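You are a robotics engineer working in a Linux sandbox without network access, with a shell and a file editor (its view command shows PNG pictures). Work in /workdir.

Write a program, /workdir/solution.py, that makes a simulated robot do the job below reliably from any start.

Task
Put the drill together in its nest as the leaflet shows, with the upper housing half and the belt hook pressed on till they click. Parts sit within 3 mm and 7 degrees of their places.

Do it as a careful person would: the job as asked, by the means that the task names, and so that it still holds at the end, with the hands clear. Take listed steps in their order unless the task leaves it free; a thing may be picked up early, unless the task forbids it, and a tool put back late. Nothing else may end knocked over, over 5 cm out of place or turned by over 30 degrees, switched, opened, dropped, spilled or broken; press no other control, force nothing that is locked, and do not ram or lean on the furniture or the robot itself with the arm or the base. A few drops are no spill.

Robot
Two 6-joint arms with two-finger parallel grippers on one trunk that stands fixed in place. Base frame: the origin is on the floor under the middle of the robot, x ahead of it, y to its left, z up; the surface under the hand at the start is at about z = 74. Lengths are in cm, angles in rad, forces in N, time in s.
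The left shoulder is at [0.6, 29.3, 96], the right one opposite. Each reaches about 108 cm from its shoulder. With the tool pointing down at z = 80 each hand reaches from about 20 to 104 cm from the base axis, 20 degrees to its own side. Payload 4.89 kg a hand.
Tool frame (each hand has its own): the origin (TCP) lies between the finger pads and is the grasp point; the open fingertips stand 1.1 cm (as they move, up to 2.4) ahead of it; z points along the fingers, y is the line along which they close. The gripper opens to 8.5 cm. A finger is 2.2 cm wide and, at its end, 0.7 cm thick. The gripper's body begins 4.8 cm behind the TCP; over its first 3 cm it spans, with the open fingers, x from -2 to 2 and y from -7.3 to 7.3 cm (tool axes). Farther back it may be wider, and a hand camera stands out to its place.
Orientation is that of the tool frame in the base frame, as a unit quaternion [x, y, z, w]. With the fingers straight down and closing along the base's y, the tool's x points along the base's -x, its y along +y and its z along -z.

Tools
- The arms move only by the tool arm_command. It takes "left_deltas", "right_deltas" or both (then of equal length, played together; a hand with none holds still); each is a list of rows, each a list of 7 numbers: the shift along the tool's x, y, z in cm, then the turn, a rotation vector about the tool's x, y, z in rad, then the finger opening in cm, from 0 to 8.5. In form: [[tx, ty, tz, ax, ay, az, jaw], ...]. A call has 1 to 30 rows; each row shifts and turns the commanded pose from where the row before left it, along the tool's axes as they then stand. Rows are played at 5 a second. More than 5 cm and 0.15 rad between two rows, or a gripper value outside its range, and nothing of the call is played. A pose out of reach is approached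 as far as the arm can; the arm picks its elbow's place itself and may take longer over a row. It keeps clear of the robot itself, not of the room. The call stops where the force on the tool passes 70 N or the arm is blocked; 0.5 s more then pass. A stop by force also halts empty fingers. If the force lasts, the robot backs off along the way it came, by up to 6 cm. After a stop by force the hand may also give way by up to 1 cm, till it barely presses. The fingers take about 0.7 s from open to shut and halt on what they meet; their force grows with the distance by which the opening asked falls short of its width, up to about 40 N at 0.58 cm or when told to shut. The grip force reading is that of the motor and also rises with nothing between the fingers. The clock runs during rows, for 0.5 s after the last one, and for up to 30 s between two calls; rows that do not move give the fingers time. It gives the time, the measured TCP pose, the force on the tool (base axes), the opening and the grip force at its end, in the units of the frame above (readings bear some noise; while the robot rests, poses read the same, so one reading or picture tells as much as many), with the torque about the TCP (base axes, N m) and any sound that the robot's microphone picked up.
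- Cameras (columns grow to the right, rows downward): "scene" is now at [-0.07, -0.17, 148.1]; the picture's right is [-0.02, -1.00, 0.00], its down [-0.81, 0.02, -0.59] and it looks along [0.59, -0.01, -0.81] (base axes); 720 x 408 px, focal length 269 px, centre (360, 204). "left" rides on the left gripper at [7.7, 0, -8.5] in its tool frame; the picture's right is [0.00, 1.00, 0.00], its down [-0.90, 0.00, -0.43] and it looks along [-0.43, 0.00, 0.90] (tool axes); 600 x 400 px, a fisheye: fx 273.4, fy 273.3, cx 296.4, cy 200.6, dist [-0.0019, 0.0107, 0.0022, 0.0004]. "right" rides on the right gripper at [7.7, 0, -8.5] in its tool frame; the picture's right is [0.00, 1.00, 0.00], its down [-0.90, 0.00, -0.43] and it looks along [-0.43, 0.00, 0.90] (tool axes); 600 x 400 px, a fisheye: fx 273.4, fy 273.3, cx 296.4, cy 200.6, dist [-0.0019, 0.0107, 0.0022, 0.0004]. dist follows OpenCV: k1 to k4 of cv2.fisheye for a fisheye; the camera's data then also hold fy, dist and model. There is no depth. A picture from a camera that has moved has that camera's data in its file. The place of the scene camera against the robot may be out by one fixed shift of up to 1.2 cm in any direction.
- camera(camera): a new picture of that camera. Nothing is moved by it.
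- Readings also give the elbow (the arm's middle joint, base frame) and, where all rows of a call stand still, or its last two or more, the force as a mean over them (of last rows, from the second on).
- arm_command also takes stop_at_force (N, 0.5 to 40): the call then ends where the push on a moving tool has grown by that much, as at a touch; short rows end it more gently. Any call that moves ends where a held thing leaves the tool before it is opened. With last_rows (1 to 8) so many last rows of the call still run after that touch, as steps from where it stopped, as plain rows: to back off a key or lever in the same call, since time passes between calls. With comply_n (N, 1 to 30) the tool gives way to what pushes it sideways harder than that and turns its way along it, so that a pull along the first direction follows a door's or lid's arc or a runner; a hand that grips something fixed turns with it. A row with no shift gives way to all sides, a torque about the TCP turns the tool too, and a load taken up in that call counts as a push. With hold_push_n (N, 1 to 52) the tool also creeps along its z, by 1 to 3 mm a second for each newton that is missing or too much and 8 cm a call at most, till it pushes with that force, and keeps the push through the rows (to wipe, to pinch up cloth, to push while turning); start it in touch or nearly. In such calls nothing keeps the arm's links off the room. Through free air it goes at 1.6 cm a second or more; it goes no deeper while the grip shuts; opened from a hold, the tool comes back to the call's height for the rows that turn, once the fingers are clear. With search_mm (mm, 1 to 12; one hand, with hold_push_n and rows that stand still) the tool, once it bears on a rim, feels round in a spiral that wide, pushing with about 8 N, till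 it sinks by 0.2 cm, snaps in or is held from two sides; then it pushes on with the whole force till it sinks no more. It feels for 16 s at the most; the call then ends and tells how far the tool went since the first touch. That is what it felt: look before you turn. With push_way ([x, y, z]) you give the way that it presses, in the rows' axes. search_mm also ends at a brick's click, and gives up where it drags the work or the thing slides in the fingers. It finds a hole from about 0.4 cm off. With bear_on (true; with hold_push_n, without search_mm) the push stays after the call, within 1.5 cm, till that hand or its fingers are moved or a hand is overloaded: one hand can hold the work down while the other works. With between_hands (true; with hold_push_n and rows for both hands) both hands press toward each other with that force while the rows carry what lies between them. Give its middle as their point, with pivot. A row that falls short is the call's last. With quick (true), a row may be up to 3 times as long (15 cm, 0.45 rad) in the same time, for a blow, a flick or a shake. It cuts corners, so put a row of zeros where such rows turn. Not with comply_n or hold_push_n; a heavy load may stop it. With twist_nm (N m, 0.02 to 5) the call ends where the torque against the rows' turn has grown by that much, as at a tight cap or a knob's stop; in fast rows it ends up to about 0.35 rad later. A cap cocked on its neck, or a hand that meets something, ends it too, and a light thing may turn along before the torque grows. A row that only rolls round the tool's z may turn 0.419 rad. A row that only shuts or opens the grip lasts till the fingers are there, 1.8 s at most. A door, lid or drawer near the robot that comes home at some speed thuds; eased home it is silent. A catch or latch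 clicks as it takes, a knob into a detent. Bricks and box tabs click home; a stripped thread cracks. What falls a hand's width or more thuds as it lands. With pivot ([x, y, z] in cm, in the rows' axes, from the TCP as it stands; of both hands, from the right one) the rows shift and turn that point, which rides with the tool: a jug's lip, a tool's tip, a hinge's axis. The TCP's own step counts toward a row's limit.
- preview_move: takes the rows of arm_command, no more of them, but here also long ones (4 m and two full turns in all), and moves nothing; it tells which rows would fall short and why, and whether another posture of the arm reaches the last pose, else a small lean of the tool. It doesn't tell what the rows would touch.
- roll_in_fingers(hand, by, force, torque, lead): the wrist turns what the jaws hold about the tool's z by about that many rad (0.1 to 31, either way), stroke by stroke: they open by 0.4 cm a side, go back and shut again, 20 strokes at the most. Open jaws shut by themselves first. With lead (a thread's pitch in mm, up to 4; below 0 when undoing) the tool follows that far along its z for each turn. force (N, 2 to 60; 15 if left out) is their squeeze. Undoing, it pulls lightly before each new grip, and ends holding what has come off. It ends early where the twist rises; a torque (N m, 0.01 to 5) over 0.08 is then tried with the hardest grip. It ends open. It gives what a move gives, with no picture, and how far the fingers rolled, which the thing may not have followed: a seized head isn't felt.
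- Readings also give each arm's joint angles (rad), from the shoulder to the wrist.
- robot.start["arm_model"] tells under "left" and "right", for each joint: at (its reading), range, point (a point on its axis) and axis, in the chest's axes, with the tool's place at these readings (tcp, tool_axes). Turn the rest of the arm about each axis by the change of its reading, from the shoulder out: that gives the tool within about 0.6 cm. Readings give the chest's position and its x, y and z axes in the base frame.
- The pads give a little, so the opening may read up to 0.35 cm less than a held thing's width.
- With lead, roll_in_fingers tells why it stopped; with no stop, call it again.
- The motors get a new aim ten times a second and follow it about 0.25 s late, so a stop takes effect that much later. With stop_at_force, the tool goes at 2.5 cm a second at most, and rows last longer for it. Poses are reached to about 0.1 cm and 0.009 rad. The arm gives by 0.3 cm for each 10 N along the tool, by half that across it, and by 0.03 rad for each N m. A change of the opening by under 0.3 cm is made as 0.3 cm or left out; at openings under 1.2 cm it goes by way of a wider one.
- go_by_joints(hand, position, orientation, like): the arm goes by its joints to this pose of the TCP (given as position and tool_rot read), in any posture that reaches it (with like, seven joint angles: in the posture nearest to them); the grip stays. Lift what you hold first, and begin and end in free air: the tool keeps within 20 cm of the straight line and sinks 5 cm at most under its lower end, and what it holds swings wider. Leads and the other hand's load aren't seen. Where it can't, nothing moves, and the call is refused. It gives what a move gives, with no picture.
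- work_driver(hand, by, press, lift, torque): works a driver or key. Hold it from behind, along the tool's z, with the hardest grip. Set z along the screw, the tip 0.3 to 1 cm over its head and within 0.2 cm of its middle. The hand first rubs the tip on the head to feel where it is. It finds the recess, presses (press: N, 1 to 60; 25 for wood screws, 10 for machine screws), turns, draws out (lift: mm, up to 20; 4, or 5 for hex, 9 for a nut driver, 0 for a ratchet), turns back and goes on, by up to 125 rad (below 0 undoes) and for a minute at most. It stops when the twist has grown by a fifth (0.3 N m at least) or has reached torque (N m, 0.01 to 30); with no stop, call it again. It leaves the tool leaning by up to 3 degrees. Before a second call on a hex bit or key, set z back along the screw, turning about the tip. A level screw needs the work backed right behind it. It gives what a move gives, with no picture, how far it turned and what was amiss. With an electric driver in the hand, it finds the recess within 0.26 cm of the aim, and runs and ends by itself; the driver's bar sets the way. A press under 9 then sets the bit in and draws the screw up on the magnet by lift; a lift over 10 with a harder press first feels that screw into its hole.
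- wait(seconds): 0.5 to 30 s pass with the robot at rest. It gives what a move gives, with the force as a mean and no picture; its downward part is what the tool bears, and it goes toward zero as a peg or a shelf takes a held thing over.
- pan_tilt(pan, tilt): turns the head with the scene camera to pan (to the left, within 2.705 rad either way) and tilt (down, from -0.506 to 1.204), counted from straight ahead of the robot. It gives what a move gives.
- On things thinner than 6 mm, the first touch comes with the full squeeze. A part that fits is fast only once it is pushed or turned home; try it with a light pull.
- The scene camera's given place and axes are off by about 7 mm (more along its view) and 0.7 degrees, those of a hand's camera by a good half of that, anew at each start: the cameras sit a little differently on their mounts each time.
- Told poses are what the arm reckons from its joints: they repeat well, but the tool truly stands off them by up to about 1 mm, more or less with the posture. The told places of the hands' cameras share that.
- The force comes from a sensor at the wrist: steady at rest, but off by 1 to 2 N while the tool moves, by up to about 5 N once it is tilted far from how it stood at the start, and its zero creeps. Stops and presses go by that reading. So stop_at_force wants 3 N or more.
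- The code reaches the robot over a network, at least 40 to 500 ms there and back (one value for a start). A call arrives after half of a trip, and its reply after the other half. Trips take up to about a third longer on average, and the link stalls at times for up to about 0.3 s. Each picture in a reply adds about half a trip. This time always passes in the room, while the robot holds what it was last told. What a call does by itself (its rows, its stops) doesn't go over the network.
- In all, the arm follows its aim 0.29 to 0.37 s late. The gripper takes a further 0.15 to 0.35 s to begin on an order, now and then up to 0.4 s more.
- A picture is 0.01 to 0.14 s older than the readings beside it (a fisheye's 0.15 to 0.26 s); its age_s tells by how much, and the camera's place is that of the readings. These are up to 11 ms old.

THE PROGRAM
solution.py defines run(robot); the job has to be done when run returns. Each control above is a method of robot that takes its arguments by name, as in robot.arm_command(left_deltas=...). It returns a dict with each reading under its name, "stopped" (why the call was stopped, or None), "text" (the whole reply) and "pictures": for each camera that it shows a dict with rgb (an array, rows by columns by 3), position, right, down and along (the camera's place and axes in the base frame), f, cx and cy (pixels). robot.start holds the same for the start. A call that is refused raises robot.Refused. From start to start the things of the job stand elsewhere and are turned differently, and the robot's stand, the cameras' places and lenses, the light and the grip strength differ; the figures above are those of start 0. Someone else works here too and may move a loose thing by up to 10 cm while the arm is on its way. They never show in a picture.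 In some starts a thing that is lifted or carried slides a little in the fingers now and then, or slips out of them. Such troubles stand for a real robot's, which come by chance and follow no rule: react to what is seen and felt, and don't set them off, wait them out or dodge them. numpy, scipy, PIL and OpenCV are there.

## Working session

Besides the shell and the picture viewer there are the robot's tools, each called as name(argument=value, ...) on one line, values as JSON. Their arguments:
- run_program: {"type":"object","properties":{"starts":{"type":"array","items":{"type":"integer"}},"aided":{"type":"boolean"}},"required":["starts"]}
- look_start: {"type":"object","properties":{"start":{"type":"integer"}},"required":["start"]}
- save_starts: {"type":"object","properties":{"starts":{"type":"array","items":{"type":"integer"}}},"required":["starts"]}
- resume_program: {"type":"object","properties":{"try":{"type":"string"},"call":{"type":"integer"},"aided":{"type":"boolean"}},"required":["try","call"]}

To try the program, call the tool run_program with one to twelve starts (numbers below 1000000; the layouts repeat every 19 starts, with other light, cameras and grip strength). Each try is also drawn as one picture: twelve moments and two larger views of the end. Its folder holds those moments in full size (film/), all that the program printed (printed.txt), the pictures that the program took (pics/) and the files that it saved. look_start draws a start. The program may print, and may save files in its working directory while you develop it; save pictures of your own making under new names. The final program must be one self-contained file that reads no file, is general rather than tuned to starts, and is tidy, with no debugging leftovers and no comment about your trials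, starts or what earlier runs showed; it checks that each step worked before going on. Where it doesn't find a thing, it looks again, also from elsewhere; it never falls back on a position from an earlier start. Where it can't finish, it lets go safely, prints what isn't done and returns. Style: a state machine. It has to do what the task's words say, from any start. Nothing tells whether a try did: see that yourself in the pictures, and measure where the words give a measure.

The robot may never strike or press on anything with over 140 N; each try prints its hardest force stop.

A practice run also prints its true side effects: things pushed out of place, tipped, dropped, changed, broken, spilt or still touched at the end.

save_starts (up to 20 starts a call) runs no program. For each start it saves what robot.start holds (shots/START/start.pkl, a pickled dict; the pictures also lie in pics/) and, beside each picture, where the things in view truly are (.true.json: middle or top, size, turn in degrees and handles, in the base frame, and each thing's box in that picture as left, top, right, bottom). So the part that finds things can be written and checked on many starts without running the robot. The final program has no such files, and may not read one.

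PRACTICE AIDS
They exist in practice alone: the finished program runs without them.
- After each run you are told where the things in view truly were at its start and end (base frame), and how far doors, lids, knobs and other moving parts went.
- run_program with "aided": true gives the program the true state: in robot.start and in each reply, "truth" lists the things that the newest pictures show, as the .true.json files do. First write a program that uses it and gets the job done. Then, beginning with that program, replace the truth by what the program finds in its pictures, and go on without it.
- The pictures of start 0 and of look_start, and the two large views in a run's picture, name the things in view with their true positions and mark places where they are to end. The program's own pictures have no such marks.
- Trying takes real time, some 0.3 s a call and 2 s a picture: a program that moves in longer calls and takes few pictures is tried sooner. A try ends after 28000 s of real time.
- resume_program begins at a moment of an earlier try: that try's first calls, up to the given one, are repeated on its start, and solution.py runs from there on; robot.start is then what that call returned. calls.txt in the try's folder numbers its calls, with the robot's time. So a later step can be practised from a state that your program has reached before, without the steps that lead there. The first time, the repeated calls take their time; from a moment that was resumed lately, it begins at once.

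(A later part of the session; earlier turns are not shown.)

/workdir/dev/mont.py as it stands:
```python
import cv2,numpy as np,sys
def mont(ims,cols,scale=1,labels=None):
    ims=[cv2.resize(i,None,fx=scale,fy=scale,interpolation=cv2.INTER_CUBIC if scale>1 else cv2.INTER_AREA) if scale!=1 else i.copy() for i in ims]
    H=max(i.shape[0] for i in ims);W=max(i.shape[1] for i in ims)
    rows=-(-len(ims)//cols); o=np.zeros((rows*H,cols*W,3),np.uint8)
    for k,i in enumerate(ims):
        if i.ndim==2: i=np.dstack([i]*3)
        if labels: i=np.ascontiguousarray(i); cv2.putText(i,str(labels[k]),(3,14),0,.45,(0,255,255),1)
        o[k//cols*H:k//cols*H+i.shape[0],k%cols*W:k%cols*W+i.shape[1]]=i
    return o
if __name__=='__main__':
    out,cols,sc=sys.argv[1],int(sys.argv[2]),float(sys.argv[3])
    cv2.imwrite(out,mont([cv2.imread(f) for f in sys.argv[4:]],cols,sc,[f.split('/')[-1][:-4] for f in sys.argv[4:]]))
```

```bash
cd /workdir && ls runs | tail -12 && dev/tr.sh 032_start71 200 | head -60; dev/tr.sh 032_start44 200 | head -40; cat dev/lib.py; cat dev/t38.py
```

```text
030_start58
030_start74
031_start52
031_start54
031_start56
031_start57
031_start93
032_start43
032_start44
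032_start45
032_start46
032_start71
032_start71
 18 survey motor quality=0.44 merits=[5.66 5.42] | e-t[-0.15 -0.06 -0.49] t16
 18 survey lamp quality=0.45 merits=[1.31 0.45] | e-t[-31.67  36.34  -0.72] t0
 61 in hand drive moved=[ 0.    0.   -0.02] turned=[ 0.  -0.1  0. ] quality=0.57 | e-t[-0.11 -0.26 -0.09] t4
## SEARCH: the left arm has no free way
## SEARCH: the left arm has no free way
## SEARCH: the left arm has no free way
## SEARCH: the left arm has no free way
## SEARCH: the left arm has no free way
## SEARCH: the left arm has no free way
## SEARCH: the left arm has no free way
## SEARCH: the left arm has no free way
## Not done: lower housing half, drive unit, speed trigger, motor controller, terminal block, lamp module, gear selector, reversing bar, upper housing half, belt hook.
032_start44
 18 survey motor quality=0.54 merits=[6.64 4.05] | e-t[-0.02 -0.3  -0.14] t25
 18 survey lamp quality=0.64 merits=[2.53 2.52] | e-t[-46.4  -38.67   0.03] t0
## INSPECT: the right hand cannot get a look at the lamp module
## INSPECT: the right hand cannot get a look at the lamp module
## INSPECT: the right hand cannot get a look at the lamp module
## INSPECT: the right hand cannot get a look at the lamp module
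## INSPECT: the right hand cannot get a look at the lamp module
## INSPECT: the right hand cannot get a look at the lamp module
## INSPECT: the right hand cannot get a look at the lamp module
## INSPECT: the right hand cannot get a look at the lamp module
## Not done: lamp module, gear selector, reversing bar, upper housing half, belt hook.
import sys,pickle,glob,json,os
sys.path.insert(0,'/workdir/dev')
for _f in sorted(glob.glob('/workdir/src/*.py')): exec(compile(open(_f).read(),_f,'exec'))
def note(*a,**k): pass
from mont import mont
np.set_printoptions(precision=2,suppress=True,linewidth=160)
def load(f,ba=True):
    L=pickle.load(open(f'/workdir/runs/{f}/log.pkl','rb')); M={'left':Mount(),'right':Mount()}
    V=[]
    for l in L:
        v=View(l['pic'],M[l['hand']],l['w']); v.tag=l['tag']; v.truth={t['name']:t for t in l['truth'] or []}; v.l=l; V.append(v)
    if os.path.exists(f'/workdir/runs/{f}/cal.pkl'):
        C=pickle.load(open(f'/workdir/runs/{f}/cal.pkl','rb'))
        for h in M: M[h].pose=C[h][0]
        for v in V: v.F=C[v.l['hand']][1]
    elif os.path.exists(f'/workdir/runs/{f}/mount.pkl'): V[0].mount.pose=pickle.load(open(f'/workdir/runs/{f}/mount.pkl','rb'))
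    elif ba and os.path.exists(f'/workdir/runs/{f}/ba.pkl'):
        x=pickle.load(open(f'/workdir/runs/{f}/ba.pkl','rb'))[0]
        if np.linalg.norm(x[:3])<1: V[0].mount.pose=pose_of(x[:3],spin(x[3:]))
    return V
def gam(i,g=.7): return (255*(i/255.)**g).astype(np.uint8)
def overlay(view,bodies,sc=3,crop=None,others=(),g=.7,size=None,mask=None,dots=True):
    im=gam(view.rgb,g)[...,::-1]
    if crop is not None:
        c,r=crop; c=np.asarray(c); px=view.pixels(c); rp=int(r*273/np.linalg.norm(c-view.eye))+1; x0,y0=int(px[0])-rp,int(px[1])-rp
        if size: sc=size/(2*rp)
        im=cv2.warpAffine(im,np.array([[sc,0,-x0*sc+(sc-1)/2],[0,sc,-y0*sc+(sc-1)/2]]),(int(round(2*rp*sc)),)*2,flags=cv2.INTER_CUBIC)
    else: x0=y0=0; im=cv2.resize(im,None,fx=sc,fy=sc,interpolation=cv2.INTER_CUBIC)
    im=np.ascontiguousarray(im)
    for k,b in enumerate(bodies):
        s=edges_in_view(view,b,list(others)+list(bodies))
        for p in (view.pixels(carry(b.pose_in(view),b.shape.points[s]))-[x0,y0])*sc+(sc-1)/2:
            cv2.circle(im,(int(p[0]*16),int(p[1]*16)),12 if sc>2 else 6,[(255,0,255),(0,255,0),(255,255,0),(0,0,255)][k%4],-1,shift=4)
    return im
def fitparams(make,th,groups,reaches=(4,3,2,1.5,1.5),mounts=(),sig=.3,fixed=(),lens=False,verbose=True,mask=None):
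    """make(th)->Shape ; groups: list of (views, body, leeway, others). Optimises shape parameters, poses, mounts."""
    th=dict(th); names=[k for k in th if k not in fixed]; th0=dict(th); nb=len(groups); pri=[g[1].pose.copy() for g in groups]
    spread=np.concatenate([g[2] for g in groups]+[leeway(.6,.6,.7,.7)]*len(mounts)+[np.full(len(names),sig)]+([np.array([3,3,3,.02])] if lens else []))
    K=1/np.maximum(spread,1e-5)**2; k0=6*(nb+len(mounts)); tot=np.zeros(4)
    for reach in reaches:
        sh=make(th); dS=[(make({**th,n:th[n]+1e-3}).segments-sh.segments)/1e-3 for n in names]
        dP=np.array([d[sh.index,0]*(1-sh.share[:,None])+d[sh.index,1]*sh.share[:,None] for d in dS]).reshape(len(names),len(sh.index),3)
        R=[];Mi=[];W=[]
        for i,(views,b,_,others) in enumerate(groups):
            b.shape=sh
            for v in views:
                s=edges_in_view(v,b,others)
                if len(s)<4: continue
                pose=b.pose_in(v); pts,px,n,sl=edge_geometry(v,pose,sh,s); off,sure=edge_offsets(v,px,n,reach)
                row=np.zeros((len(s),len(spread))); fr=v.tool[:3,:3] if b.held else np.eye(3)
                row[:,6*i:6*i+6]=np.c_[sl@fr,np.cross(pts-pose[:3,3],sl)@fr]
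                if v.mount in mounts:
                    k=6*(nb+list(mounts).index(v.mount)); fr=v.told[:3,:3]; row[:,k:k+6]=-np.c_[sl@fr,np.cross(pts-v.eye,sl)@fr]
                row[:,k0:k0+len(names)]=np.einsum('pnk,nk->np',dP[:,s],sl@pose[:3,:3])
                if lens:
                    d=px-v.centre; row[:,-4:]=np.c_[n,(d*n).sum(1)/273,(d*n).sum(1)*(d**2).sum(1)/273**2]
                R.append(row);Mi.append(off);W.append(sure*.5)
        R=np.vstack(R);Mi=np.concatenate(Mi);W=np.concatenate(W)
        drift=np.concatenate([step_between(p,g[1].pose) for p,g in zip(pri,groups)]+[step_between(np.eye(4),m.pose) for m in mounts]+[np.array([th[n]-th0[n] for n in names])]+([tot] if lens else []))
        st=np.zeros(len(spread))
        for sc in (.7*reach,.4*reach,.3*reach):
            w=W/(1+((Mi-R@st)/sc)**2)**2; H=(R.T*w)@R+np.diag(K); st=np.linalg.solve(H,R.T@(w*Mi)-K*drift)
        for t,c in zip([g[1] for g in groups]+list(mounts),st[:k0].reshape(-1,6)): t.pose=nudged(t.pose,c)
        for n,d in zip(names,st[k0:]): th[n]+=d
        if lens:
            tot+=st[-4:]
            for v in {id(v):v for g in groups for v in g[0]}.values(): v.centre=v.centre+st[-4:-2]; v.focal=v.focal+st[-2]; v.distortion=v.distortion+[st[-1],0,0,0]
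    sh=make(th)
    for g in groups: g[1].shape=sh
    if verbose:
        sd=np.sqrt(np.diag(np.linalg.inv(H)))[k0:]
        print('res',np.median(abs(Mi[W>.3])).round(2),'n',len(Mi),'lens',tot if lens else '')
        print(', '.join(f"{n}={th[n]:.2f}"+('?' if e>.03 else '') for n,e in zip(names,sd)))
        for g in groups: print(' pose',g[1].pose[:3,3],Rotation.from_matrix(g[1].pose[:3,:3]).as_euler('xyz',degrees=True))
        for m in mounts: print(' mount',m.pose[:3,3],np.degrees(step_between(np.eye(4),m.pose)[3:]))
    return th
RUNS=[r.split('/')[-1] for r in sorted(glob.glob('/workdir/runs/01[012]_start*'),key=lambda r:int(r.split('start')[1]))]
def err(p,pose,t):
    c=carry(pose,p.shape.middle); d=c-t['centre']
    best=None
    for tw in p.twins:
        R=(pose@tw)[:3,:3]; tilt=np.degrees(np.arccos(np.clip(R[2,2],-1,1))); yaw=(heading(R[:,0])-t['yaw']+180)%360-180
        if 'drive' in p.name: tilt=t['tilt']
        if abs(R[2,0])>.9: yaw=0
        e=abs(tilt-t['tilt'])+abs(yaw)
        if best is None or e<best[0]: best=(e,tilt-t['tilt'],yaw)
    return d,best[1],best[2]
class FakeRobot:
    class Refused(Exception): pass
    def __init__(s): s.start=pickle.load(open('/workdir/shots/0/start.pkl','rb'))
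def restored(run,n):
    d=pickle.load(open(f'/workdir/runs/{run}/state_{n}.pkl','rb')) if isinstance(n,int) else n
    w=Job(FakeRobot()); P=w.scene.parts
    if d['plan']:
        a,p,g,wd,o,t,f=d['plan'][:7]; w.plan=Plan(w.arms[a],P[p],Grip(g,wd,d['plan'][7] if len(d['plan'])>7 else carry(g,(0,0,finger_reach(wd)-.4)),0,f),o,t,f)
    for a,(p,b,o,j,l) in zip(w.arms,d['m']):
        a.mount.pose,a.mount.bias,a.offset,a.jaw=p,b,o,j
        if l is not None: a.load=Body(w.plan.part.shape,l,True)
    for b,(p,f,s,l) in zip([w.scene.fixture,w.scene.leaflet]+P,d['b']): b.pose,b.found,b.seated,b.last_seen=p,f,s,l
    w.part=None if d['part'] is None else P[d['part']]; w.final=d['final']
    if 'r' in d: w.arms[0].readings.update(d['r'])
    return w
def put_arm(arm,pose,width=None):
    arm.offset=np.zeros(6); p=shift(*-arm.mount.bias)@pose
    arm.readings[arm.name+'_position']=p[:3,3]; arm.readings[arm.name+'_tool_rot']=Rotation.from_matrix(p[:3,:3]).as_quat()
    if width is not None: arm.readings[arm.name+'_grip_width']=width
def logs(run):
    f=open(f'/workdir/runs/{run}/views.pkl','rb'); L=[]
    while True:
        try: L.append(pickle.load(f))
        except EOFError: return L
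def revive(run,l):
    w=restored(run,l['state']); V=[]
    for d in l['views']:
        v=View.__new__(View); v.rgb=d['rgb']; v.reading=d['reading']; v.mount=w.arms[d['hand']].mount; v.opening=d['opening']; v.focal=d['focal']; v.centre=d['centre']; v.distortion=d['distortion']; v.cache={}; v.loads=[]; V.append(v)
    return w,V
def pics(run,M=None):
    M=M or {'left':Mount(),'right':Mount()}; V=[]
    for f in sorted(glob.glob(f'/workdir/runs/{run}*/pics/*.json')):
        h=f[:-5].split('_')[-1]
        if h not in M: continue
        d=json.load(open(f)); d['rgb']=cv2.imread(f[:-5]+'.png')[...,::-1].copy(); V.append(View(d,M[h],8.5))
    return V
def shots(run,w,lo,hi,opening=8.5):
    """views of the camera calls lo<n<=hi"""
    C=[int(l.split()[0]) for l in open(f'/workdir/runs/{run}/calls.txt') if 'camera' in l]
    F=[f for f in sorted(glob.glob(f'/workdir/runs/{run}/pics/*.json'),key=lambda f:int(f.split('/')[-1].split('_')[0])) if not f.split('/')[-1].startswith('000')]
    C=C[len(C)-len(F):]; V=[]
    for n,f in zip(C,F):
        if lo<n<=hi:
            d=json.load(open(f)); d['rgb']=cv2.imread(f[:-5]+'.png')[...,::-1].copy(); V.append(View(d,w.arms[int('right' in f)].mount,opening))
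    return V
def sheet(ims,n=4):
    ims=list(ims)+[ims[0]*0]*(-len(ims)%n)
    cv2.imwrite('/workdir/v/a.png',np.vstack([np.hstack(ims[i:i+n]) for i in range(0,len(ims),n)]))
from lib import *
run='029_start29'
l=[l for l in logs(run) if l['n']==205][0]
w,V=revive(run,l); sc=w.scene; part=w.part; part.lies_at(l['pose'])
plan=w.planner.for_part(part,True,sc.bodies(part)); arm=plan.arm
print(arm.name,plan.final,part.pose[:3,3],'views by',[d['hand'] for d in l['views']],[a.pose[:3,3] for a in w.arms])
before = part.pose @ plan.grip.pose @ shift(z=-APPROACH); target=shift(z=arm.lift_needed(before, CRUISE)) @ before
print(target,vars(arm.posture(target)),arm.pose,vars(arm.posture(arm.pose)))
obstacles=sc.bodies()
for route in arm.routes(arm.pose,target):
    poses=[route[0]]
    for a,b in zip(route[:-2],route[1:-1]):
        d,an=apart(a,b); poses+=between(a,b,int(max(d/2.5,an/12))+1)
    print(''.join('.' if arm.can_be_at(p,obstacles,.8) else 'p' if not arm.posture(p).possible else 's' if not arm.stands_clear(p,obstacles) else 'c' for p in poses),[int(arm.posture(p).roll) for p in poses[::3]],[int(arm.posture(p).bend) for p in poses[::3]])
print([(o.name,gap(hand_at(target,8.5),o,3),gap(hand_at(target,plan.opening),o,3)) for o in obstacles])
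```

```bash
cd /workdir && cat runs/032_start71/trace.txt | cut -c1-220 | head -60; ls runs/032_start71 runs/032_start71/pics | head -80; tail -20 runs/032_start71/calls.txt | cut -c1-200; cat dev/spy.py
```

```text
 18 survey lower quality=0.86 merits=[123.58  64.61] | e-t[-0.06 -0.08 -0.02] t3
 18 survey upper quality=1.01 merits=[105.75] | e-t[-0.02 -0.05  0.08] t0
 18 survey drive quality=0.61 merits=[44.36  7.37] | e-t[-0.21 -0.06 -0.2 ] t6
 18 survey termina quality=0.85 merits=[9.01 4.87] | e-t[ 0.02 -0.03 -0.03] t0
 18 survey gear quality=0.90 merits=[4.23 0.27] | e-t[ 0.   -0.06 -0.05] t0
 18 survey speed quality=0.76 merits=[9.79 3.22] | e-t[-0.01 -0.03  0.04] t0
 18 survey reversi quality=0.59 merits=[1.95 0.24] | e-t[-0.01 -0.05 -0.04] t0
 18 survey belt quality=0.88 merits=[12.07  4.56] | e-t[ 0.07 -0.   -0.03] t0
 18 survey motor quality=0.44 merits=[5.66 5.42] | e-t[-0.15 -0.06 -0.49] t16
 18 survey lamp quality=0.45 merits=[1.31 0.45] | e-t[-31.67  36.34  -0.72] t0
 18 choose speed
 23 measure speed quality=0.90 share=1.00 | e-t[0.01 0.   0.04] t0
 25 relook speed distance=0.03 angle=0.14 quality=0.98 share=1.00 | e-t[ 0.03 -0.01  0.04] t0
 31 grasp speed miss=[0.01 0.03 0.05] width=2.68 want=2.64 force=30.30
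 35 in hand speed moved=[ 0.   -0.   -0.04] turned=[-0. -0.  0.] quality=0.67 | e-t[ 0.01 -0.1   0.05] t1
 39 entry speed miss=[ 0.02 -0.05 -0.05]
 40 touch speed left=0.04 stopped=True force=[ 0.3 -0.2  0.9]
 44 choose drive
 49 measure drive quality=0.63 share=1.00 | e-t[-0.19 -0.13 -0.08] t6
 51 relook drive distance=0.01 angle=0.30 quality=0.65 share=1.00 | e-t[-0.2  -0.12 -0.08] t6
 56 grasp drive miss=[-0.02  0.01  0.02] width=4.49 want=4.50 force=29.70
 59 in hand drive moved=[0.   0.   0.03] turned=[ 0.  -0.3  0.2] quality=0.60 | e-t[-0.13 -0.04 -0.05] t6
 61 in hand drive moved=[ 0.    0.   -0.02] turned=[ 0.  -0.1  0. ] quality=0.57 | e-t[-0.11 -0.26 -0.09] t4
 64 entry drive miss=[-0.01 -0.01  0.  ]
 65 touch drive left=-0.06 stopped=True force=[ 0.7  0.8 -5. ]
 69 choose lamp
## SEARCH: the left arm has no free way
 70 choose lamp
## SEARCH: the left arm has no free way
 70 choose lamp
## SEARCH: the left arm has no free way
 70 choose lamp
## SEARCH: the left arm has no free way
 70 choose lamp
## SEARCH: the left arm has no free way
 70 choose lamp
## SEARCH: the left arm has no free way
 70 choose lamp
## SEARCH: the left arm has no free way
 70 choose lamp
## SEARCH: the left arm has no free way
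## Not done: lower housing half, drive unit, speed trigger, motor controller, terminal block, lamp module, gear selector, reversing bar, upper housing half, belt hook.
PROF RSS 415 survey=[8, 42, 18, 8] inspect=[58, 37, 10, 4] take=[17, 34, 20, 3] set_aside=[2, 31, 21, 2] search=[0, 3, 1, 0]
runs/032_start71:
calls.txt
film
film.png
pics
printed.txt
solution.py
state_18.pkl
state_39.pkl
state_44.pkl
state_64.pkl
state_69.pkl
state_70.pkl
trace.txt
views.pkl

runs/032_start71/pics:
000_left.json
000_left.png
000_right.json
000_right.png
000_scene.json
000_scene.png
004_left.json
004_left.png
007_left.json
007_left.png
009_left.json
009_left.png
012_left.json
012_left.png
016_right.json
016_right.png
018_right.json
018_right.png
021_right.json
021_right.png
023_right.json
023_right.png
027_left.json
027_left.png
030_left.json
030_left.png
033_left.json
033_left.png
046_left.json
046_left.png
061_right.json
061_right.png
064_right.json
064_right.png
067_right.json
067_right.png
076_right.json
076_right.png
078_right.json
078_right.png
51 170.5 s camera
52 172.7 s arm_command
53 174.6 s arm_command
54 175.7 s arm_command
55 178.0 s arm_command
56 179.9 s arm_command
57 181.4 s arm_command
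58 183.2 s arm_command
59 183.3 s camera
60 187.0 s arm_command
61 187.1 s camera
62 191.0 s arm_command
63 192.1 s arm_command
64 193.2 s arm_command
65 195.2 s arm_command
66 196.9 s arm_command
67 198.5 s arm_command
68 200.0 s arm_command
69 202.1 s arm_command
70 207.1 s arm_command
import pickle, os, re, time, sys
CPU=[0]; PROF={}
np.set_printoptions(precision=2,suppress=True,linewidth=170)
class Spy:
    def __init__(s,r,n=0): s.r=r; s.start=r.start; s.Refused=r.Refused; s.T={}; s.n=n; s.last=r.start; s.keys=set(r.start)
    def __getattr__(s,k):
        def f(**a):
            s.n+=1; dt=time.process_time()-CPU[0]; fr=sys._getframe(1); names=[]
            while fr: names.append(fr.f_code.co_name); fr=fr.f_back
            key=names[names.index('run')-1] if 'run' in names[1:] else '?'; PROF[key]=PROF.get(key,0)+np.array([dt,0,1,k=='camera']); t0=time.time()
            rep=getattr(s.r,k)(**a); CPU[0]=time.process_time(); PROF[key][1]+=time.time()-t0
            if k!='camera': s.last=rep
            for t in rep.get('truth') or []: s.T[t['name']]=t
            new={q:rep[q] for q in rep if q not in s.keys and q not in('truth','stopped','text','taken') and 'joints allow' not in q and not q.startswith('stopped in') and not q.startswith(('left_','right_'))}
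            if new: out('   NEW',s.n,str(new)[:300])
            if rep.get('stopped') and 'as much as was asked' not in rep['stopped']: out('   STOP',s.n,rep['stopped'][:200])
            return rep
        return f
TRACE=open('trace.txt','w'); LOG=[]; J=[None]
def out(*a): print(*a,file=TRACE,flush=True)
_print=print
def print(*a,**k):
    _print(*a,**k)
    if 'file' not in k: _print('##',*a,file=TRACE,flush=True)
def state(w):
    p=w.plan; P=w.scene.parts
    return dict(m=[(a.mount.pose,a.mount.bias,a.offset,a.jaw,a.load and a.load.pose) for a in w.arms],b=[(b.pose,b.found,b.seated,b.last_seen) for b in [w.scene.fixture,w.scene.leaflet]+P],
      plan=p and (w.arms.index(p.arm),P.index(p.part),p.grip.pose,p.grip.width,p.opening,p.target,p.final,p.grip.pinch,p.aim),part=w.part and P.index(w.part),final=w.final,n=w.robot.n,r={k:v for k,v in w.arms[0].readings.items() if k.startswith(('left_','right_'))})
def restore(w,d):
    P=w.scene.parts
    if d['plan']:
        a,p,g,wd,o,t,f,pi,ai=d['plan']; w.plan=Plan(w.arms[a],P[p],Grip(g,wd,pi,0,f),o,t,f); w.plan.aim=ai
    for a,(p,b,o,j,l) in zip(w.arms,d['m']):
        a.mount.pose,a.mount.bias,a.offset,a.jaw=p,b,o,j
        if l is not None: a.load=Body(w.plan.part.shape,l,True)
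    for b,(p,f,s,l) in zip([w.scene.fixture,w.scene.leaflet]+P,d['b']): b.pose,b.found,b.seated,b.last_seen=p,f,s,l
    for b in P[8:]: b.clicked=b.seated
    w.part=None if d['part'] is None else P[d['part']]; w.final=d['final']
def note(tag,part,pose,save=False,views=None,text=False,**k):
    w=J[0]; s=f"{w.robot.n:3} {tag} {(part.name or '').replace('housing ','').split()[-2:][0][:7]}"
    for a,b in k.items(): s+=f' {a}='+(f'{b:.2f}' if isinstance(b,(float,np.floating)) or getattr(b,'ndim',1)==0 else str(b))
    t=w.robot.T.get(part.name)
    if t and pose is not None and tag not in('entry','touch','search','grasp'): s+=f" | e-t{carry(pose,part.shape.middle)-t['centre']} t{t['tilt']}"
    if text: s+=' | '+' '.join(l for l in w.robot.last['text'].split('\n') if not re.match(r'(left_|right_|time|chest|head|truth)',l))[:400]
    out(s)
    if save: pickle.dump(state(w),open(f'state_{w.robot.n}.pkl','wb'))
    if views:
        LOG[:]=[]; LOG.append(dict(tag=tag,n=w.robot.n,name=part.name,pose=pose,state=state(w),truth=dict(w.robot.T),views=[dict(rgb=v.rgb,reading=v.reading,hand=[a.mount for a in w.arms].index(v.mount),opening=v.opening,focal=v.focal,centre=v.centre,distortion=v.distortion) for v in views]))
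        pickle.dump(LOG[-1],open('views.pkl','ab'))
def start(robot,resume=None):
    d=resume and pickle.load(open(resume,'rb'))
    if d:
        st=dict(robot.start); st['pictures']={h:robot.camera(camera=h)['pictures'][h] for h in('left','right')}
    spy=Spy(robot,d['n']+2 if d else 0)
    if d: spy.start=st
    w=J[0]=Job(spy)
    if d: restore(w,d)
    return w
_report=Job.report
def report(w):
    _report(w); import resource; out('PROF','RSS',resource.getrusage(0).ru_maxrss//1024,' '.join(f'{k}={v.round().astype(int).tolist()}' for k,v in PROF.items()))
Job.report=report
def run(robot): start(robot).run()
```

```bash
cd /workdir && cat src/a_geometry.py src/b_models.py
```

```text
import enum
import functools
import itertools

import cv2
import numpy as np
from scipy.spatial.transform import Rotation

# ----------------------------------------------------------------------------
# Geometry. Lengths are in cm; a pose is a 4 x 4 matrix.
# ----------------------------------------------------------------------------

UP = np.array([0.0, 0.0, 1.0])
TABLE = 74.0


def unit(v):
    v = np.asarray(v, float)
    return v / (np.linalg.norm(v, axis=-1, keepdims=True) + 1e-12)


def pose_of(position=(0, 0, 0), rotation=None):
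    pose = np.eye(4)
    pose[:3, 3] = position
    if rotation is not None:
        pose[:3, :3] = rotation
    return pose


def shift(x=0.0, y=0.0, z=0.0):
    return pose_of((x, y, z))


def turn(axis, degrees):
    """The turn about a coordinate axis ("x", "y" or "z") as a pose."""
    i = "xyz".index(axis)
    j, k = (i + 1) % 3, (i + 2) % 3
    cos, sin = np.cos(np.radians(degrees)), np.sin(np.radians(degrees))
    pose = np.eye(4)
    pose[j, j], pose[j, k], pose[k, j], pose[k, k] = cos, -sin, sin, cos
    return pose


def spin(vector):
    return Rotation.from_rotvec(vector).as_matrix()


def inverse(pose):
    return np.linalg.inv(pose)


def carry(pose, points):
    """The points moved by a pose, or by each of a stack of poses."""
    points = np.asarray(points)
    if pose.ndim == 2:
        return points @ pose[:3, :3].T + pose[:3, 3]
    return points @ pose[:, :3, :3].transpose(0, 2, 1) + pose[:, None, :3, 3]


def nudged(pose, step):
    """The pose shifted by step[:3] and turned about its origin by step[3:]."""
    return pose_of(pose[:3, 3] + step[:3], spin(step[3:]) @ pose[:3, :3])


def step_between(old, new):
    """The step that nudges one pose into another."""
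    change = Rotation.from_matrix(new[:3, :3] @ old[:3, :3].T)
    return np.r_[new[:3, 3] - old[:3, 3], change.as_rotvec()]


def apart(a, b):
    """The distance and the angle in degrees between two poses."""
    step = step_between(a, b)
    return np.linalg.norm(step[:3]), np.degrees(np.linalg.norm(step[3:]))


def between(a, b, count):
    """Evenly spaced poses from a to b, without a."""
    step = step_between(a, b)
    return [nudged(a, step * (i + 1) / count) for i in range(count)]


def heading(vector):
    return np.degrees(np.arctan2(vector[1], vector[0]))


def levelled(pose, height):
    return shift(*pose[:2, 3], height) @ turn("z", heading(pose[:3, 0]))


def leeway(xy, z, tilt, yaw):
    """Standard deviations of a step, with the angles given in degrees."""
    return np.r_[xy, xy, z, np.radians([tilt, tilt, yaw])]


# ----------------------------------------------------------------------------
# Shapes: unions of convex solids, with the edges and colours that they show.
# ----------------------------------------------------------------------------

class Solid:
    """A convex solid between two rings of corners."""

    def __init__(self, low, high, colour, smooth=False, shown=True, rings=(True, True)):
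        low, high = np.array(low, float), np.array(high, float)
        self.colour, self.shown = colour, shown
        self.corners = np.vstack([low, high])
        count = len(low)
        self.faces = [low, high] + [
            np.array([low[i - 1], low[i], high[i], high[i - 1]]) for i in range(count)]
        middle = self.corners.mean(0)
        normals = unit([np.cross(f, np.roll(f, -1, 0)).sum(0) for f in self.faces])
        centres = np.array([f.mean(0) for f in self.faces])
        self.normals = normals * np.sign(((centres - middle) * normals).sum(1))[:, None]
        self.offsets = (centres * self.normals).sum(1)
        self.edges = []
        for i in range(count):
            side, beside = self.normals[2 + i], self.normals[2 + (i + 1) % count]
            self.edges.append((low[i], high[i], side, beside, smooth))
            self.edges += [(ring[i - 1], ring[i], self.normals[end], side, False)
                           for end, ring in enumerate((low, high)) if rings[end]]


def prism(outline, start, end, colour, axis=2, **kind):
    """A convex outline drawn out along a coordinate axis."""
    outline = np.array(outline, float)
    return Solid(np.insert(outline, axis, start, 1), np.insert(outline, axis, end, 1),
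                 colour, **kind)


def rectangle(xs, ys):
    return [(xs[0], ys[0]), (xs[1], ys[0]), (xs[1], ys[1]), (xs[0], ys[1])]


def box(xs, ys, zs, colour, **kind):
    return prism(rectangle(xs, ys), *zs, colour, **kind)


def about(half, middle=0.0):
    return middle - half, middle + half


def circle(radius, middle=(0, 0), count=16):
    angles = (np.arange(count) + 0.5) * 2 * np.pi / count
    return np.c_[np.cos(angles), np.sin(angles)] * radius + middle


def cone(xs, radii, colour, middle=(0, 0), **kind):
    """A round piece along the x axis."""
    rings = [np.insert(circle(r, middle, 24), 0, x, 1) for x, r in zip(xs, radii)]
    return Solid(*rings, colour, smooth=True, **kind)


def line(points, z=None, closed=False, facing=UP):
    """Edges along a line that is seen from one side."""
    points = np.array(points, float)
    if z is not None:
        points = np.insert(points, 2, z, 1)
    facing = np.array(facing, float)
    ends = np.roll(points, -1, 0)
    pairs = list(zip(points, ends))[:None if closed else -1]
    return [(a, b, facing, facing, False) for a, b in pairs]


def strip(points, width, z):
    """The two edges of a wall's top, from its middle line."""
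    points = np.array(points, float)
    normals = unit(np.diff(points, axis=0))[:, ::-1] * [1, -1]
    before, after = np.vstack([normals[:1], normals]), np.vstack([normals, normals[-1:]])
    mitres = (before + after) / (1 + (before * after).sum(1, keepdims=True))
    return line(points + mitres * width / 2, z) + line(points - mitres * width / 2, z)


def frame(xs, ys, width, z):
    """The edges of the top of a rectangular wall, from its inside."""
    outer = rectangle(np.add(xs, (-width, width)), np.add(ys, (-width, width)))
    return line(rectangle(xs, ys), z, True) + line(outer, z, True)


def loft(axis, stations, power, colours, seams=(), base=0.0, **kind):
    """A shell over the plane z = base, through arches given as (place along the axis,
    from, to, height). Only the arches named in seams show as edges."""
    angles = np.linspace(0, np.pi, 11)
    across = np.sign(np.cos(angles)) * abs(np.cos(angles)) ** (2 / power)
    rise = abs(np.sin(angles)) ** (2 / power)
    arches = [np.insert(np.c_[(a + b + (b - a) * across) / 2, base + height * rise], axis, place, 1)
              for place, a, b, height in stations]
    return [Solid(arches[i], arches[i + 1], colour, smooth=True,
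                  rings=(i in seams, i + 1 in seams and i + 2 == len(arches)), **kind)
            for i, colour in enumerate(colours)]


class Shape:
    """Solids and further lines, sampled into edge points and surface points."""

    def __init__(self, solids, lines=(), spacing=0.2, patch=None):
        self.solids, self.spacing = solids, spacing
        most = max(len(s.offsets) for s in solids)
        self.planes = np.zeros((len(solids), most, 4))
        self.planes[:, :, 3] = -1e3
        for planes, solid in zip(self.planes, solids):
            planes[:len(solid.offsets)] = np.c_[solid.normals, -solid.offsets]
        self.corners = np.vstack([s.corners for s in solids])
        self.low, self.high = self.corners.min(0), self.corners.max(0)
        self.middle = (self.low + self.high) / 2
        self.radius = np.linalg.norm(self.corners, axis=1).max()
        self.colours = sorted({s.colour for s in solids})
        self._sample_edges(lines, spacing)
        self._sample_surface(patch or 1.5 * spacing)
        self.probes = np.vstack([self.corners, self.points, self.skin])
        self._trace_faces()

    def depths(self, points):
        """How far each point is outside each solid (below 0: inside)."""
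        flat = self.planes.reshape(-1, 4)
        heights = points @ flat[:, :3].T + flat[:, 3]
        return heights.reshape(len(points), *self.planes.shape[:2]).max(2)

    def gap_to(self, points, most):
        """How near the nearest of the points is, up to `most`."""
        near = points[((points > self.low - most) & (points < self.high + most)).all(1)]
        return min(self.depths(near).min(), most) if len(near) else most

    def _sample_edges(self, lines, spacing):
        edges = [(*e, i) for i, s in enumerate(self.solids) if s.shown for e in s.edges]
        edges += [(*e, -1) for e in lines]
        starts, ends, first, second, smooth, owner = map(np.array, zip(*edges))
        self.segments = np.stack([starts, ends], 1)
        lengths = np.linalg.norm(ends - starts, axis=1)
        counts = np.round(lengths / spacing).astype(int).clip(1)
        index = np.repeat(np.arange(len(edges)), counts)
        share = np.concatenate([(np.arange(n) + 0.5) / n for n in counts])
        points = starts[index] + share[:, None] * (ends - starts)[index]
        bare = self.depths(points + 0.02 * unit(first + second)[index]).min(1) > 0
        keep = (bare | (owner[index] < 0)) & (lengths[index] > 0.12)
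        self.index, self.share, self.points = index[keep], share[keep], points[keep]
        self.tangents = unit(ends - starts)[self.index]
        self.first, self.second = first[self.index], second[self.index]
        self.smooth, self.owner = smooth[self.index], owner[self.index]

    def _sample_surface(self, patch):
        rows = []
        for solid in self.solids:
            for face, normal in zip(solid.faces, solid.normals):
                sides = np.roll(face, -1, 0) - face
                along = unit(sides[np.linalg.norm(sides, axis=1).argmax()])
                axes = np.array([along, np.cross(normal, along)])
                flat = (face - face[0]) @ axes.T
                low, size = flat.min(0), np.ptp(flat, axis=0)
                counts = np.round(size / patch).astype(int).clip(1)
                cells = np.indices(counts).reshape(2, -1).T + 0.5
                points = face[0] + (low + cells * size / counts) @ axes
                within = (points @ solid.normals.T - solid.offsets).max(1) < 0.01
                rows += [(*p, *normal, size.prod() / counts.prod(),
                          self.colours.index(solid.colour)) for p in points[within]]
        rows = np.array(rows)
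        rows = rows[self.depths(rows[:, :3] + 0.005 * rows[:, 3:6]).min(1) > 0]
        self.skin, self.skin_normals = rows[:, :3], rows[:, 3:6]
        self.skin_areas, self.skin_colours = rows[:, 6], rows[:, 7].astype(int)

    def _trace_faces(self):
        outlines, self.face_planes, self.face_colours = [], [], []
        for solid in self.solids:
            for face, normal, offset in zip(solid.faces, solid.normals, solid.offsets):
                outlines.append(np.vstack([
                    np.linspace(a, b, int(np.linalg.norm(b - a) / 1.5) + 1, endpoint=False)
                    for a, b in zip(face, np.roll(face, -1, 0))]))
                self.face_planes.append(np.r_[normal, -offset])
                self.face_colours.append(solid.colour)
        self.face_points, self.face_planes = np.vstack(outlines), np.array(self.face_planes)
        self.face_starts = np.cumsum([0] + [len(o) for o in outlines])

    def hides(self, points, eye, margin=0.0):
        """Which points a solid hides from the eye, all in the shape's frame."""
        if not len(points):
            return np.zeros(0, bool)
        flat = self.planes.reshape(-1, 4).astype(np.float32)
        near = points.astype(np.float32) @ flat[:, :3].T + (flat[:, 3] + 0.015 - margin)
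        far = np.float32(eye) @ flat[:, :3].T + (flat[:, 3] + 0.015 - margin)
        slope = near - far
        crossing = near / np.where(abs(slope) < 1e-6, 1e-6, slope)
        size = (len(points), *self.planes.shape[:2])
        enter = np.where(near > 0, np.where(far > 0, 2, crossing), 0).reshape(size).max(2)
        leave = np.where(far > 0, crossing, 1).reshape(size).min(2)
        return (enter < leave).any(1)

    def edges_seen(self, eye):
        """The indices of the edge points that show from the eye."""
        sight = unit(eye - self.points)
        a, b = (sight * self.first).sum(1), (sight * self.second).sum(1)
        seen = np.flatnonzero(np.where(self.smooth, a * b < 0, np.maximum(a, b) > 0.03))
        solid = self.owner[seen] >= 0
        hidden = np.zeros(len(seen), bool)
        hidden[solid] = self.hides(self.points[seen[solid]], eye)
        hidden[~solid] = self.hides(self.points[seen[~solid]], eye, -0.12)
        return seen[~hidden]

    def skin_seen(self, eye):
        """The surface points that show from the eye: indices and apparent areas."""
        facing = (unit(eye - self.skin) * self.skin_normals).sum(1)
        seen = np.flatnonzero(facing > 0.1)
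        seen = seen[~self.hides(self.skin[seen] + 0.01 * self.skin_normals[seen], eye)]
        return seen, facing[seen] * self.skin_areas[seen]

    def marks(self, eye, count=None):
        """Rows of point, weight and colour for what shows from the eye: the surface
        points, the edge points, and points a little further along those edges."""
        skin, areas = self.skin_seen(eye)
        edges = self.edges_seen(eye)
        lengths = self.spacing * np.linalg.norm(
            np.cross(self.tangents[edges], unit(eye - self.points[edges])), axis=1)
        if count:
            (skin, areas), (edges, lengths) = (
                (index[np.searchsorted(np.cumsum(weights), (np.arange(count) + 0.5) / count * weights.sum())],
                 np.full(count, weights.sum() / count)) if len(index) else (np.zeros(count, int), np.zeros(count))
                for index, weights in ((skin, areas), (edges, lengths)))
        return [np.float32(rows) for rows in (
            np.c_[self.skin[skin], areas, self.skin_colours[skin]], np.c_[self.points[edges], lengths],
            self.points[edges] + 0.05 * self.tangents[edges])]

    @functools.lru_cache(maxsize=None)
    def marks_towards(self, direction):
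        count = 48 if self.radius < 5 else 128
        return self.marks(self.middle + unit(direction) * (15 + 1.5 * self.radius), count)
# ----------------------------------------------------------------------------
# Models of the hand, the fixtures and the parts.
# ----------------------------------------------------------------------------

def finger_reach(opening):
    """How far the fingertips stand ahead of the TCP; they swing out as they close."""
    return np.sqrt(5.715 ** 2 - (opening / 2 - 0.6) ** 2) - 3.28


def hand_solids(opening):
    half, tip = opening / 2, finger_reach(opening)
    solids = [prism([(-3.4, -12), (-4.2, -7.5), (-2.2, -4.7), (2.2, -4.7), (4.2, -7.5), (3.4, -12)],
                    -2.1, 2.1, "black", axis=0)]
    for s in (-1, 1):
        solids += [
            box(about(1.1), sorted((s * half, s * (half + 0.66))), (tip - 3.74, tip), "black"),
            prism([(s * (half + 0.7), tip - 0.5), (s * (half + 1.35), tip - 0.7),
                   (s * (half + 1.5), tip - 3.75), (s * (half + 0.7), tip - 3.75)], -0.8, 0.8, "black", axis=0),
            prism([(s * (half + 0.2), tip - 3.7), (s * (half + 1.4), tip - 3.4), (s * 2.2, -7.2),
                   (s * 0.7, -7.2)], -2, 2, "black", axis=0),
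            prism([(s * (half + 1.0), tip - 3.7), (s * (half + 3.0), tip - 3.8), (s * 7.0, -8),
                   (s * 5.2, -8)], -1.6, 1.6, "black", axis=0)]
    return solids


@functools.lru_cache(maxsize=None)
def hand_shape(opening):
    """The gripper with its camera and wrist, for keeping clear of things."""
    bulk = [prism(circle(4.2, count=8), -30, -9.5, "black"),
            box((3, 9.8), about(1.5), (-11.8, -8.2), "black"),
            box((-5.6, -3), about(1.8), (-12, -8.4), "black")]
    return Shape(hand_solids(opening) + bulk, spacing=0.5, patch=2.5)


def pads_shape(opening):
    """The fingers with the edges of their pads, which the camera always has in sight."""
    solids = hand_solids(opening)
    for i, solid in enumerate(solids):
        solid.shown = i in (1, 5)
    return Shape([s for s in solids if s.corners[:, 0].max() > 1], spacing=0.15, patch=3)


def leaflet_shape():
    return Shape([prism([(-9.65, 0), (9.65, 0), (3.8, 26.5)], -21, 21, "paper", axis=0)],
                 spacing=1.0, patch=2.0)


def post(axis, face, side, middle, half):
    """A post of the nest: its chamfered face stands at `face`, its back towards `side`."""
    outline = [(face, 0.7), (face, 4.57), (face + 0.4 * side, 5.18),
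               (face + 0.81 * side, 5.18), (face + 0.81 * side, 0.7)]
    return prism(outline, *about(half, middle), "cream", axis=axis)


def walls(xs, ys, top, width=0.22):
    """The four walls of a pocket on the tray, from its inside."""
    wide = np.add(xs, (-width, width))
    sides = [(wide, (ys[0] - width, ys[0])), (wide, (ys[1], ys[1] + width)),
             ((wide[0], xs[0]), ys), ((xs[1], wide[1]), ys)]
    return [box(*side, (0.5, top), "cream") for side in sides]


def saddle(xs, middle, radius, axis_height, floor):
    """A half ring on a block, which bears the drive unit."""
    angles = np.radians(np.linspace(-172, -8, 6))
    ring = np.c_[np.cos(angles), np.sin(angles)]
    inner, outer = (ring * r + (middle, axis_height) for r in (radius, radius + 0.8))
    pieces = [prism([inner[i], inner[i + 1], outer[i + 1], outer[i]], *xs, "cream", axis=0)
              for i in range(5)]
    return pieces + [box(xs, about(2.25, middle), (floor, axis_height - radius), "cream")]


BENCH = ((-63, 69), (-35, 37))
CHAMFER = 0.09      # The plates rise by this much over their visible edges.
PLATES = [((-9.2, 15.19), (-11.29, 12.32), 0.7, "plate"),
          ((18, 44.96), (-10.68, -0.3), 0.52, "cream"),
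          ((19.69, 41.27), (3.92, 11.1), 0.52, "cream")]


def fixture_shape():
    """The nest, the tray and the cradle, which are bolted down together."""
    solids = [box(xs, ys, (0, top), colour) for xs, ys, top, colour in PLATES]
    solids += [box(np.add(xs, (0.3, -0.3)), np.add(ys, (0.3, -0.3)), (0, top + CHAMFER), colour, shown=False)
               for xs, ys, top, colour in PLATES]
    solids += [box(about(0.35, x), about(0.35, y), (top, top + 0.25), "metal", shown=False)
               for xs, ys, top, _ in PLATES
               for x, y in rectangle(np.add(xs, (0.8, -0.8)), np.add(ys, (0.8, -0.8)))]
    solids += [post(1, -5.27, -1, -8.52, 0.75), post(1, 3.66, 1, -8.52, 0.75),
               post(1, -7.08, -1, 7.33, 1.0), post(0, -9.74, -1, -4.1, 0.7),
               post(0, -9.74, -1, 2.49, 0.7), post(0, 10.4, 1, -1.61, 1.0),
               post(0, 4.43, -1, 3.79, 0.61),
               box((-2.61, -0.62), (5.91, 8.7), (0.7, 1.42), "cream"),
               box((3.48, 4.09), (6.15, 8.5), (0.7, 1.69), "cream"),
               box((-23.8, -17.8), (5.4, 8.25), (0, 0.65), "cream"),
               box(about(0.93, 41.47), about(0.63, -7.95), (0.5, 1.9), "cream")]
    solids += saddle((9.8, 11), 7.33, 2.15, 4.8, 0.7)
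    solids += saddle((22.3, 23.3), 7.5, 1.95, 3.6, 0.5) + saddle((36.2, 37.2), 7.5, 2.15, 3.6, 0.5)
    for xs, ys in [((20.85, 23.15), (-4.95, -2.0)), ((30.4, 32.62), (-5.5, -1.87)),
                   ((38.05, 41.92), (-3.78, -2.22)), ((26.35, 27.7), (-9.1, -7.45)),
                   ((34.18, 36.82), (-8.62, -7.92))]:
        solids += walls(xs, ys, 1.0)
    return Shape(solids, spacing=0.5, patch=1.0)


BARREL = [(-6.2, 5.15, 8.6, 2.0), (-5.8, 4.27, 9.45, 2.52), (-4.58, 3.95, 9.74, 3.11),
          (-2, 3.86, 9.85, 3.3), (2, 3.9, 9.8, 3.2), (4.5, 4.06, 9.66, 2.95),
          (5.7, 4.24, 9.46, 2.75), (6.2, 4.46, 9.22, 2.42)]
HANDLE = [(4.2, -2.9, 2.45, 2.63), (2.85, -2.47, 1.5, 2.18), (-0.4, -3.2, 1, 2.3),
          (-3.3, -3.77, 0.22, 2.16), (-5.1, -3.96, 0.22, 2.21), (-6.5, -4.1, 1, 2.82)]
FOOT = [(-6.2, -4.05, 1.7, 2.8), (-7.05, -4.2, 3.6, 3.45), (-8.1, -4.35, 4.41, 4.0),
        (-9.83, -4.38, 4.44, 4.04), (-10.12, -4.19, 4.27, 3.76)]


def lower_half_shape():
    """The open half. Its inside counts as filled up to the rims of the pockets."""
    solids = []
    for axis, stations, power in ((0, BARREL, 2.6), (1, HANDLE, 2.55), (1, FOOT, 6.2)):
        below = [(place, a, b, 0.4 - height) for place, a, b, height in stations]
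        solids += loft(axis, below, power, ["orange"] * (len(below) - 1), base=-0.4, shown=False)
    rims = [[(-6.11, 8.56), (-5.71, 9.32), (-4.6, 9.6), (-2, 9.71), (0.4, 9.72)],
            [(3.2, 9.58), (4.5, 9.52), (5.7, 9.33), (6.15, 9.11)],
            [(6.15, 4.57), (5.7, 4.37), (4.5, 4.2), (0.45, 4)],
            [(-2, 3.99), (-4.51, 4.08), (-5.72, 4.38), (-6.12, 5.09)],
            [(-2.67, 3.85), (-2.33, 2.84), (-3.3, -1.41), (-3.63, -3.3), (-3.96, -6.4),
             (-4.21, -8.11), (-4.23, -10), (-2.35, -10.02)],
            [(2.1, 3.9), (1.36, 2.84)],
            [(1.08, 1.45), (0.86, -0.39), (0.08, -3.3), (0.08, -5.12), (0.86, -6.51)],
            [(3.54, -7.16), (4.27, -8.12), (4.28, -10), (2.4, -10.01)]]
    pockets = [((-1.92, 0.34), (0.21, 3.07)), ((-2.71, -0.56), (-4.55, -0.97)),
               ((-2.45, 1.3), (-9.5, -8.01)), ((2.29, 3.54), (-9.23, -7.67)),
               ((0.6, 3.09), (9.38, 9.89))]
    lines = [e for rim in rims for e in strip(rim, 0.29, 0)]
    lines += [e for xs, ys in pockets for e in frame(xs, ys, 0.15, -0.38)]
    for pin in ((-3.87, 4.58), (-1.78, -5.65), (-3.36, -8.74)):
        solids.append(prism(circle(0.25, pin, 6), -0.4, 0.5, "orange", shown=False))
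        lines += line(circle(0.39, pin, 8), 0, True)
    return Shape(solids, lines, spacing=0.25, patch=0.7)


def upper_half_shape():
    solids = loft(0, BARREL, 2.6, ["dark"] * 2 + ["orange"] * 5, seams=(2, 7))
    solids += loft(1, HANDLE, 2.55, ["orange"] + ["dark"] * 3 + ["orange"], seams=(1, 4))
    solids += loft(1, FOOT, 6.2, ["orange"] * 4, seams=(2, 3, 4))
    solids.append(box((-0.47, 0.53), (-9.35, -8.59), (3.9, 4.55), "orange"))
    stripe = [(2.85, -1.21, 0.2, 2.11), (-0.4, -1.88, -0.36, 2.3), (-3.3, -2.51, -1.05, 2.14),
              (-5.1, -2.62, -1.12, 2.1)]
    solids += loft(1, [(y, a, b, 0.2) for y, a, b, _ in stripe], 9, ["orange"] * 3, base=2.1, shown=False)
    lines = line([(a, y, z) for y, a, _, z in stripe]) + line([(b, y, z) for y, _, b, z in stripe])
    lines += line(rectangle((-0.88, 2.11), (6.53, 7.41)), 3.28, True)
    lines += line(circle(0.24, (-1.77, -5.64), 6), 2.43, True)
    lines += line(circle(0.24, (-3.36, -8.72), 6), 3.95, True)
    lines += line([(x, -10.13, z) for x, z in ((-2.33, 0), (-2.33, 1.49), (2.39, 1.49), (2.39, 0))], facing=(0, -1, 0))
    for x in -3.95 + 0.54 * np.arange(4):
        lines += strip([(x, 5.95), (x, 7.8)], 0.22, 3.21)
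    return Shape(solids, lines, spacing=0.25, patch=0.7)


def drive_shape():
    pieces = [(-9.6, 1.8, 1.8, "black"), (-8.94, 1.8, 1.8, "metal"), (-7.37, 1.8, 1.8, "metal"),
              (-5.64, 1.8, 1.8, "metal"), (-5.3, 2.25, 2.25, "black"), (-2.78, 2.25, 2.25, "metal"),
              (-1.82, 2.25, 2.25, "black"), (-0.85, 1.79, 1.79, "metal"), (0.97, 2.52, 2.28, "black"),
              (3.3, 2.1, 2.07, "black"), (7.78, 1.6, 0.55, "metal")]
    ends = [piece[0] for piece in pieces[1:]] + [8.95]
    return Shape([cone((x, end), (first, last), colour)
                  for (x, first, last, colour), end in zip(pieces, ends)], spacing=0.4, patch=0.8)


def trigger_shape():
    button = [(1.45, -0.9), (1.96, -0.9), (2.2, -0.66), (2.2, 1.05), (1.96, 1.29), (1.45, 1.29),
              (1.21, 1.05), (1.21, -0.66)]
    return Shape([box((-2.25, -0.22), about(1.32), about(0.93), "black"),
                  box((-1.96, -0.53), (-1.01, 0.4), (0.93, 0.96), "metal"),
                  box((-0.22, 1.21), (0.19, 0.84), about(0.15), "metal"),
                  prism(button, -0.45, 0.45, "red", smooth=True)], spacing=0.15)


def controller_shape():
    fins = [box(about(1.0), about(0.09, 0.517 * i), (0.08, 0.88), "metal") for i in range(-3, 4)]
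    return Shape([box(about(1.0), about(1.7), (-0.87, -0.06), "green"),
                  box(about(1.0), about(1.68), (-0.06, 0.08), "metal")] + fins, spacing=0.2)


def terminal_shape():
    strips = [box(about(0.12, x), about(0.63), about(1.02), "gold") for x in (-1.2, -0.4, 0.4, 1.2)]
    return Shape([box(about(1.76), about(0.62), about(1.37), "blue")] + strips, spacing=0.2)


def lamp_shape():
    return Shape([box(about(0.53), about(0.675), about(0.92), "white"),
                  box(about(0.54), about(0.31), about(0.31), "yellow")], spacing=0.12)


def selector_shape():
    return Shape([box(about(1.175), (-0.45, 0), about(0.85), "ember"),
                  box(about(0.56), (0, 0.45), about(0.28), "ember")], spacing=0.15)


def bar_shape():
    return Shape([box(about(0.49), about(0.29), about(2.74), "green"),
                  box(about(0.71), about(0.43), about(0.55), "green")], spacing=0.2)


def hook_shape():
    strap = [(-1.38, 0.56), (0.47, 0.56), (1.67, -0.56), (2.07, -0.56), (2.86, 0.08)]
    return Shape([box(about(0.84), (-2.86, -1.38), (-0.7, 0.6), "black")]
                 + [prism([a, b, (b[0], b[1] - 0.1), (a[0], a[1] - 0.1)], -0.71, 0.71, "metal", axis=0)
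                    for a, b in zip(strap, strap[1:])], spacing=0.15)
```

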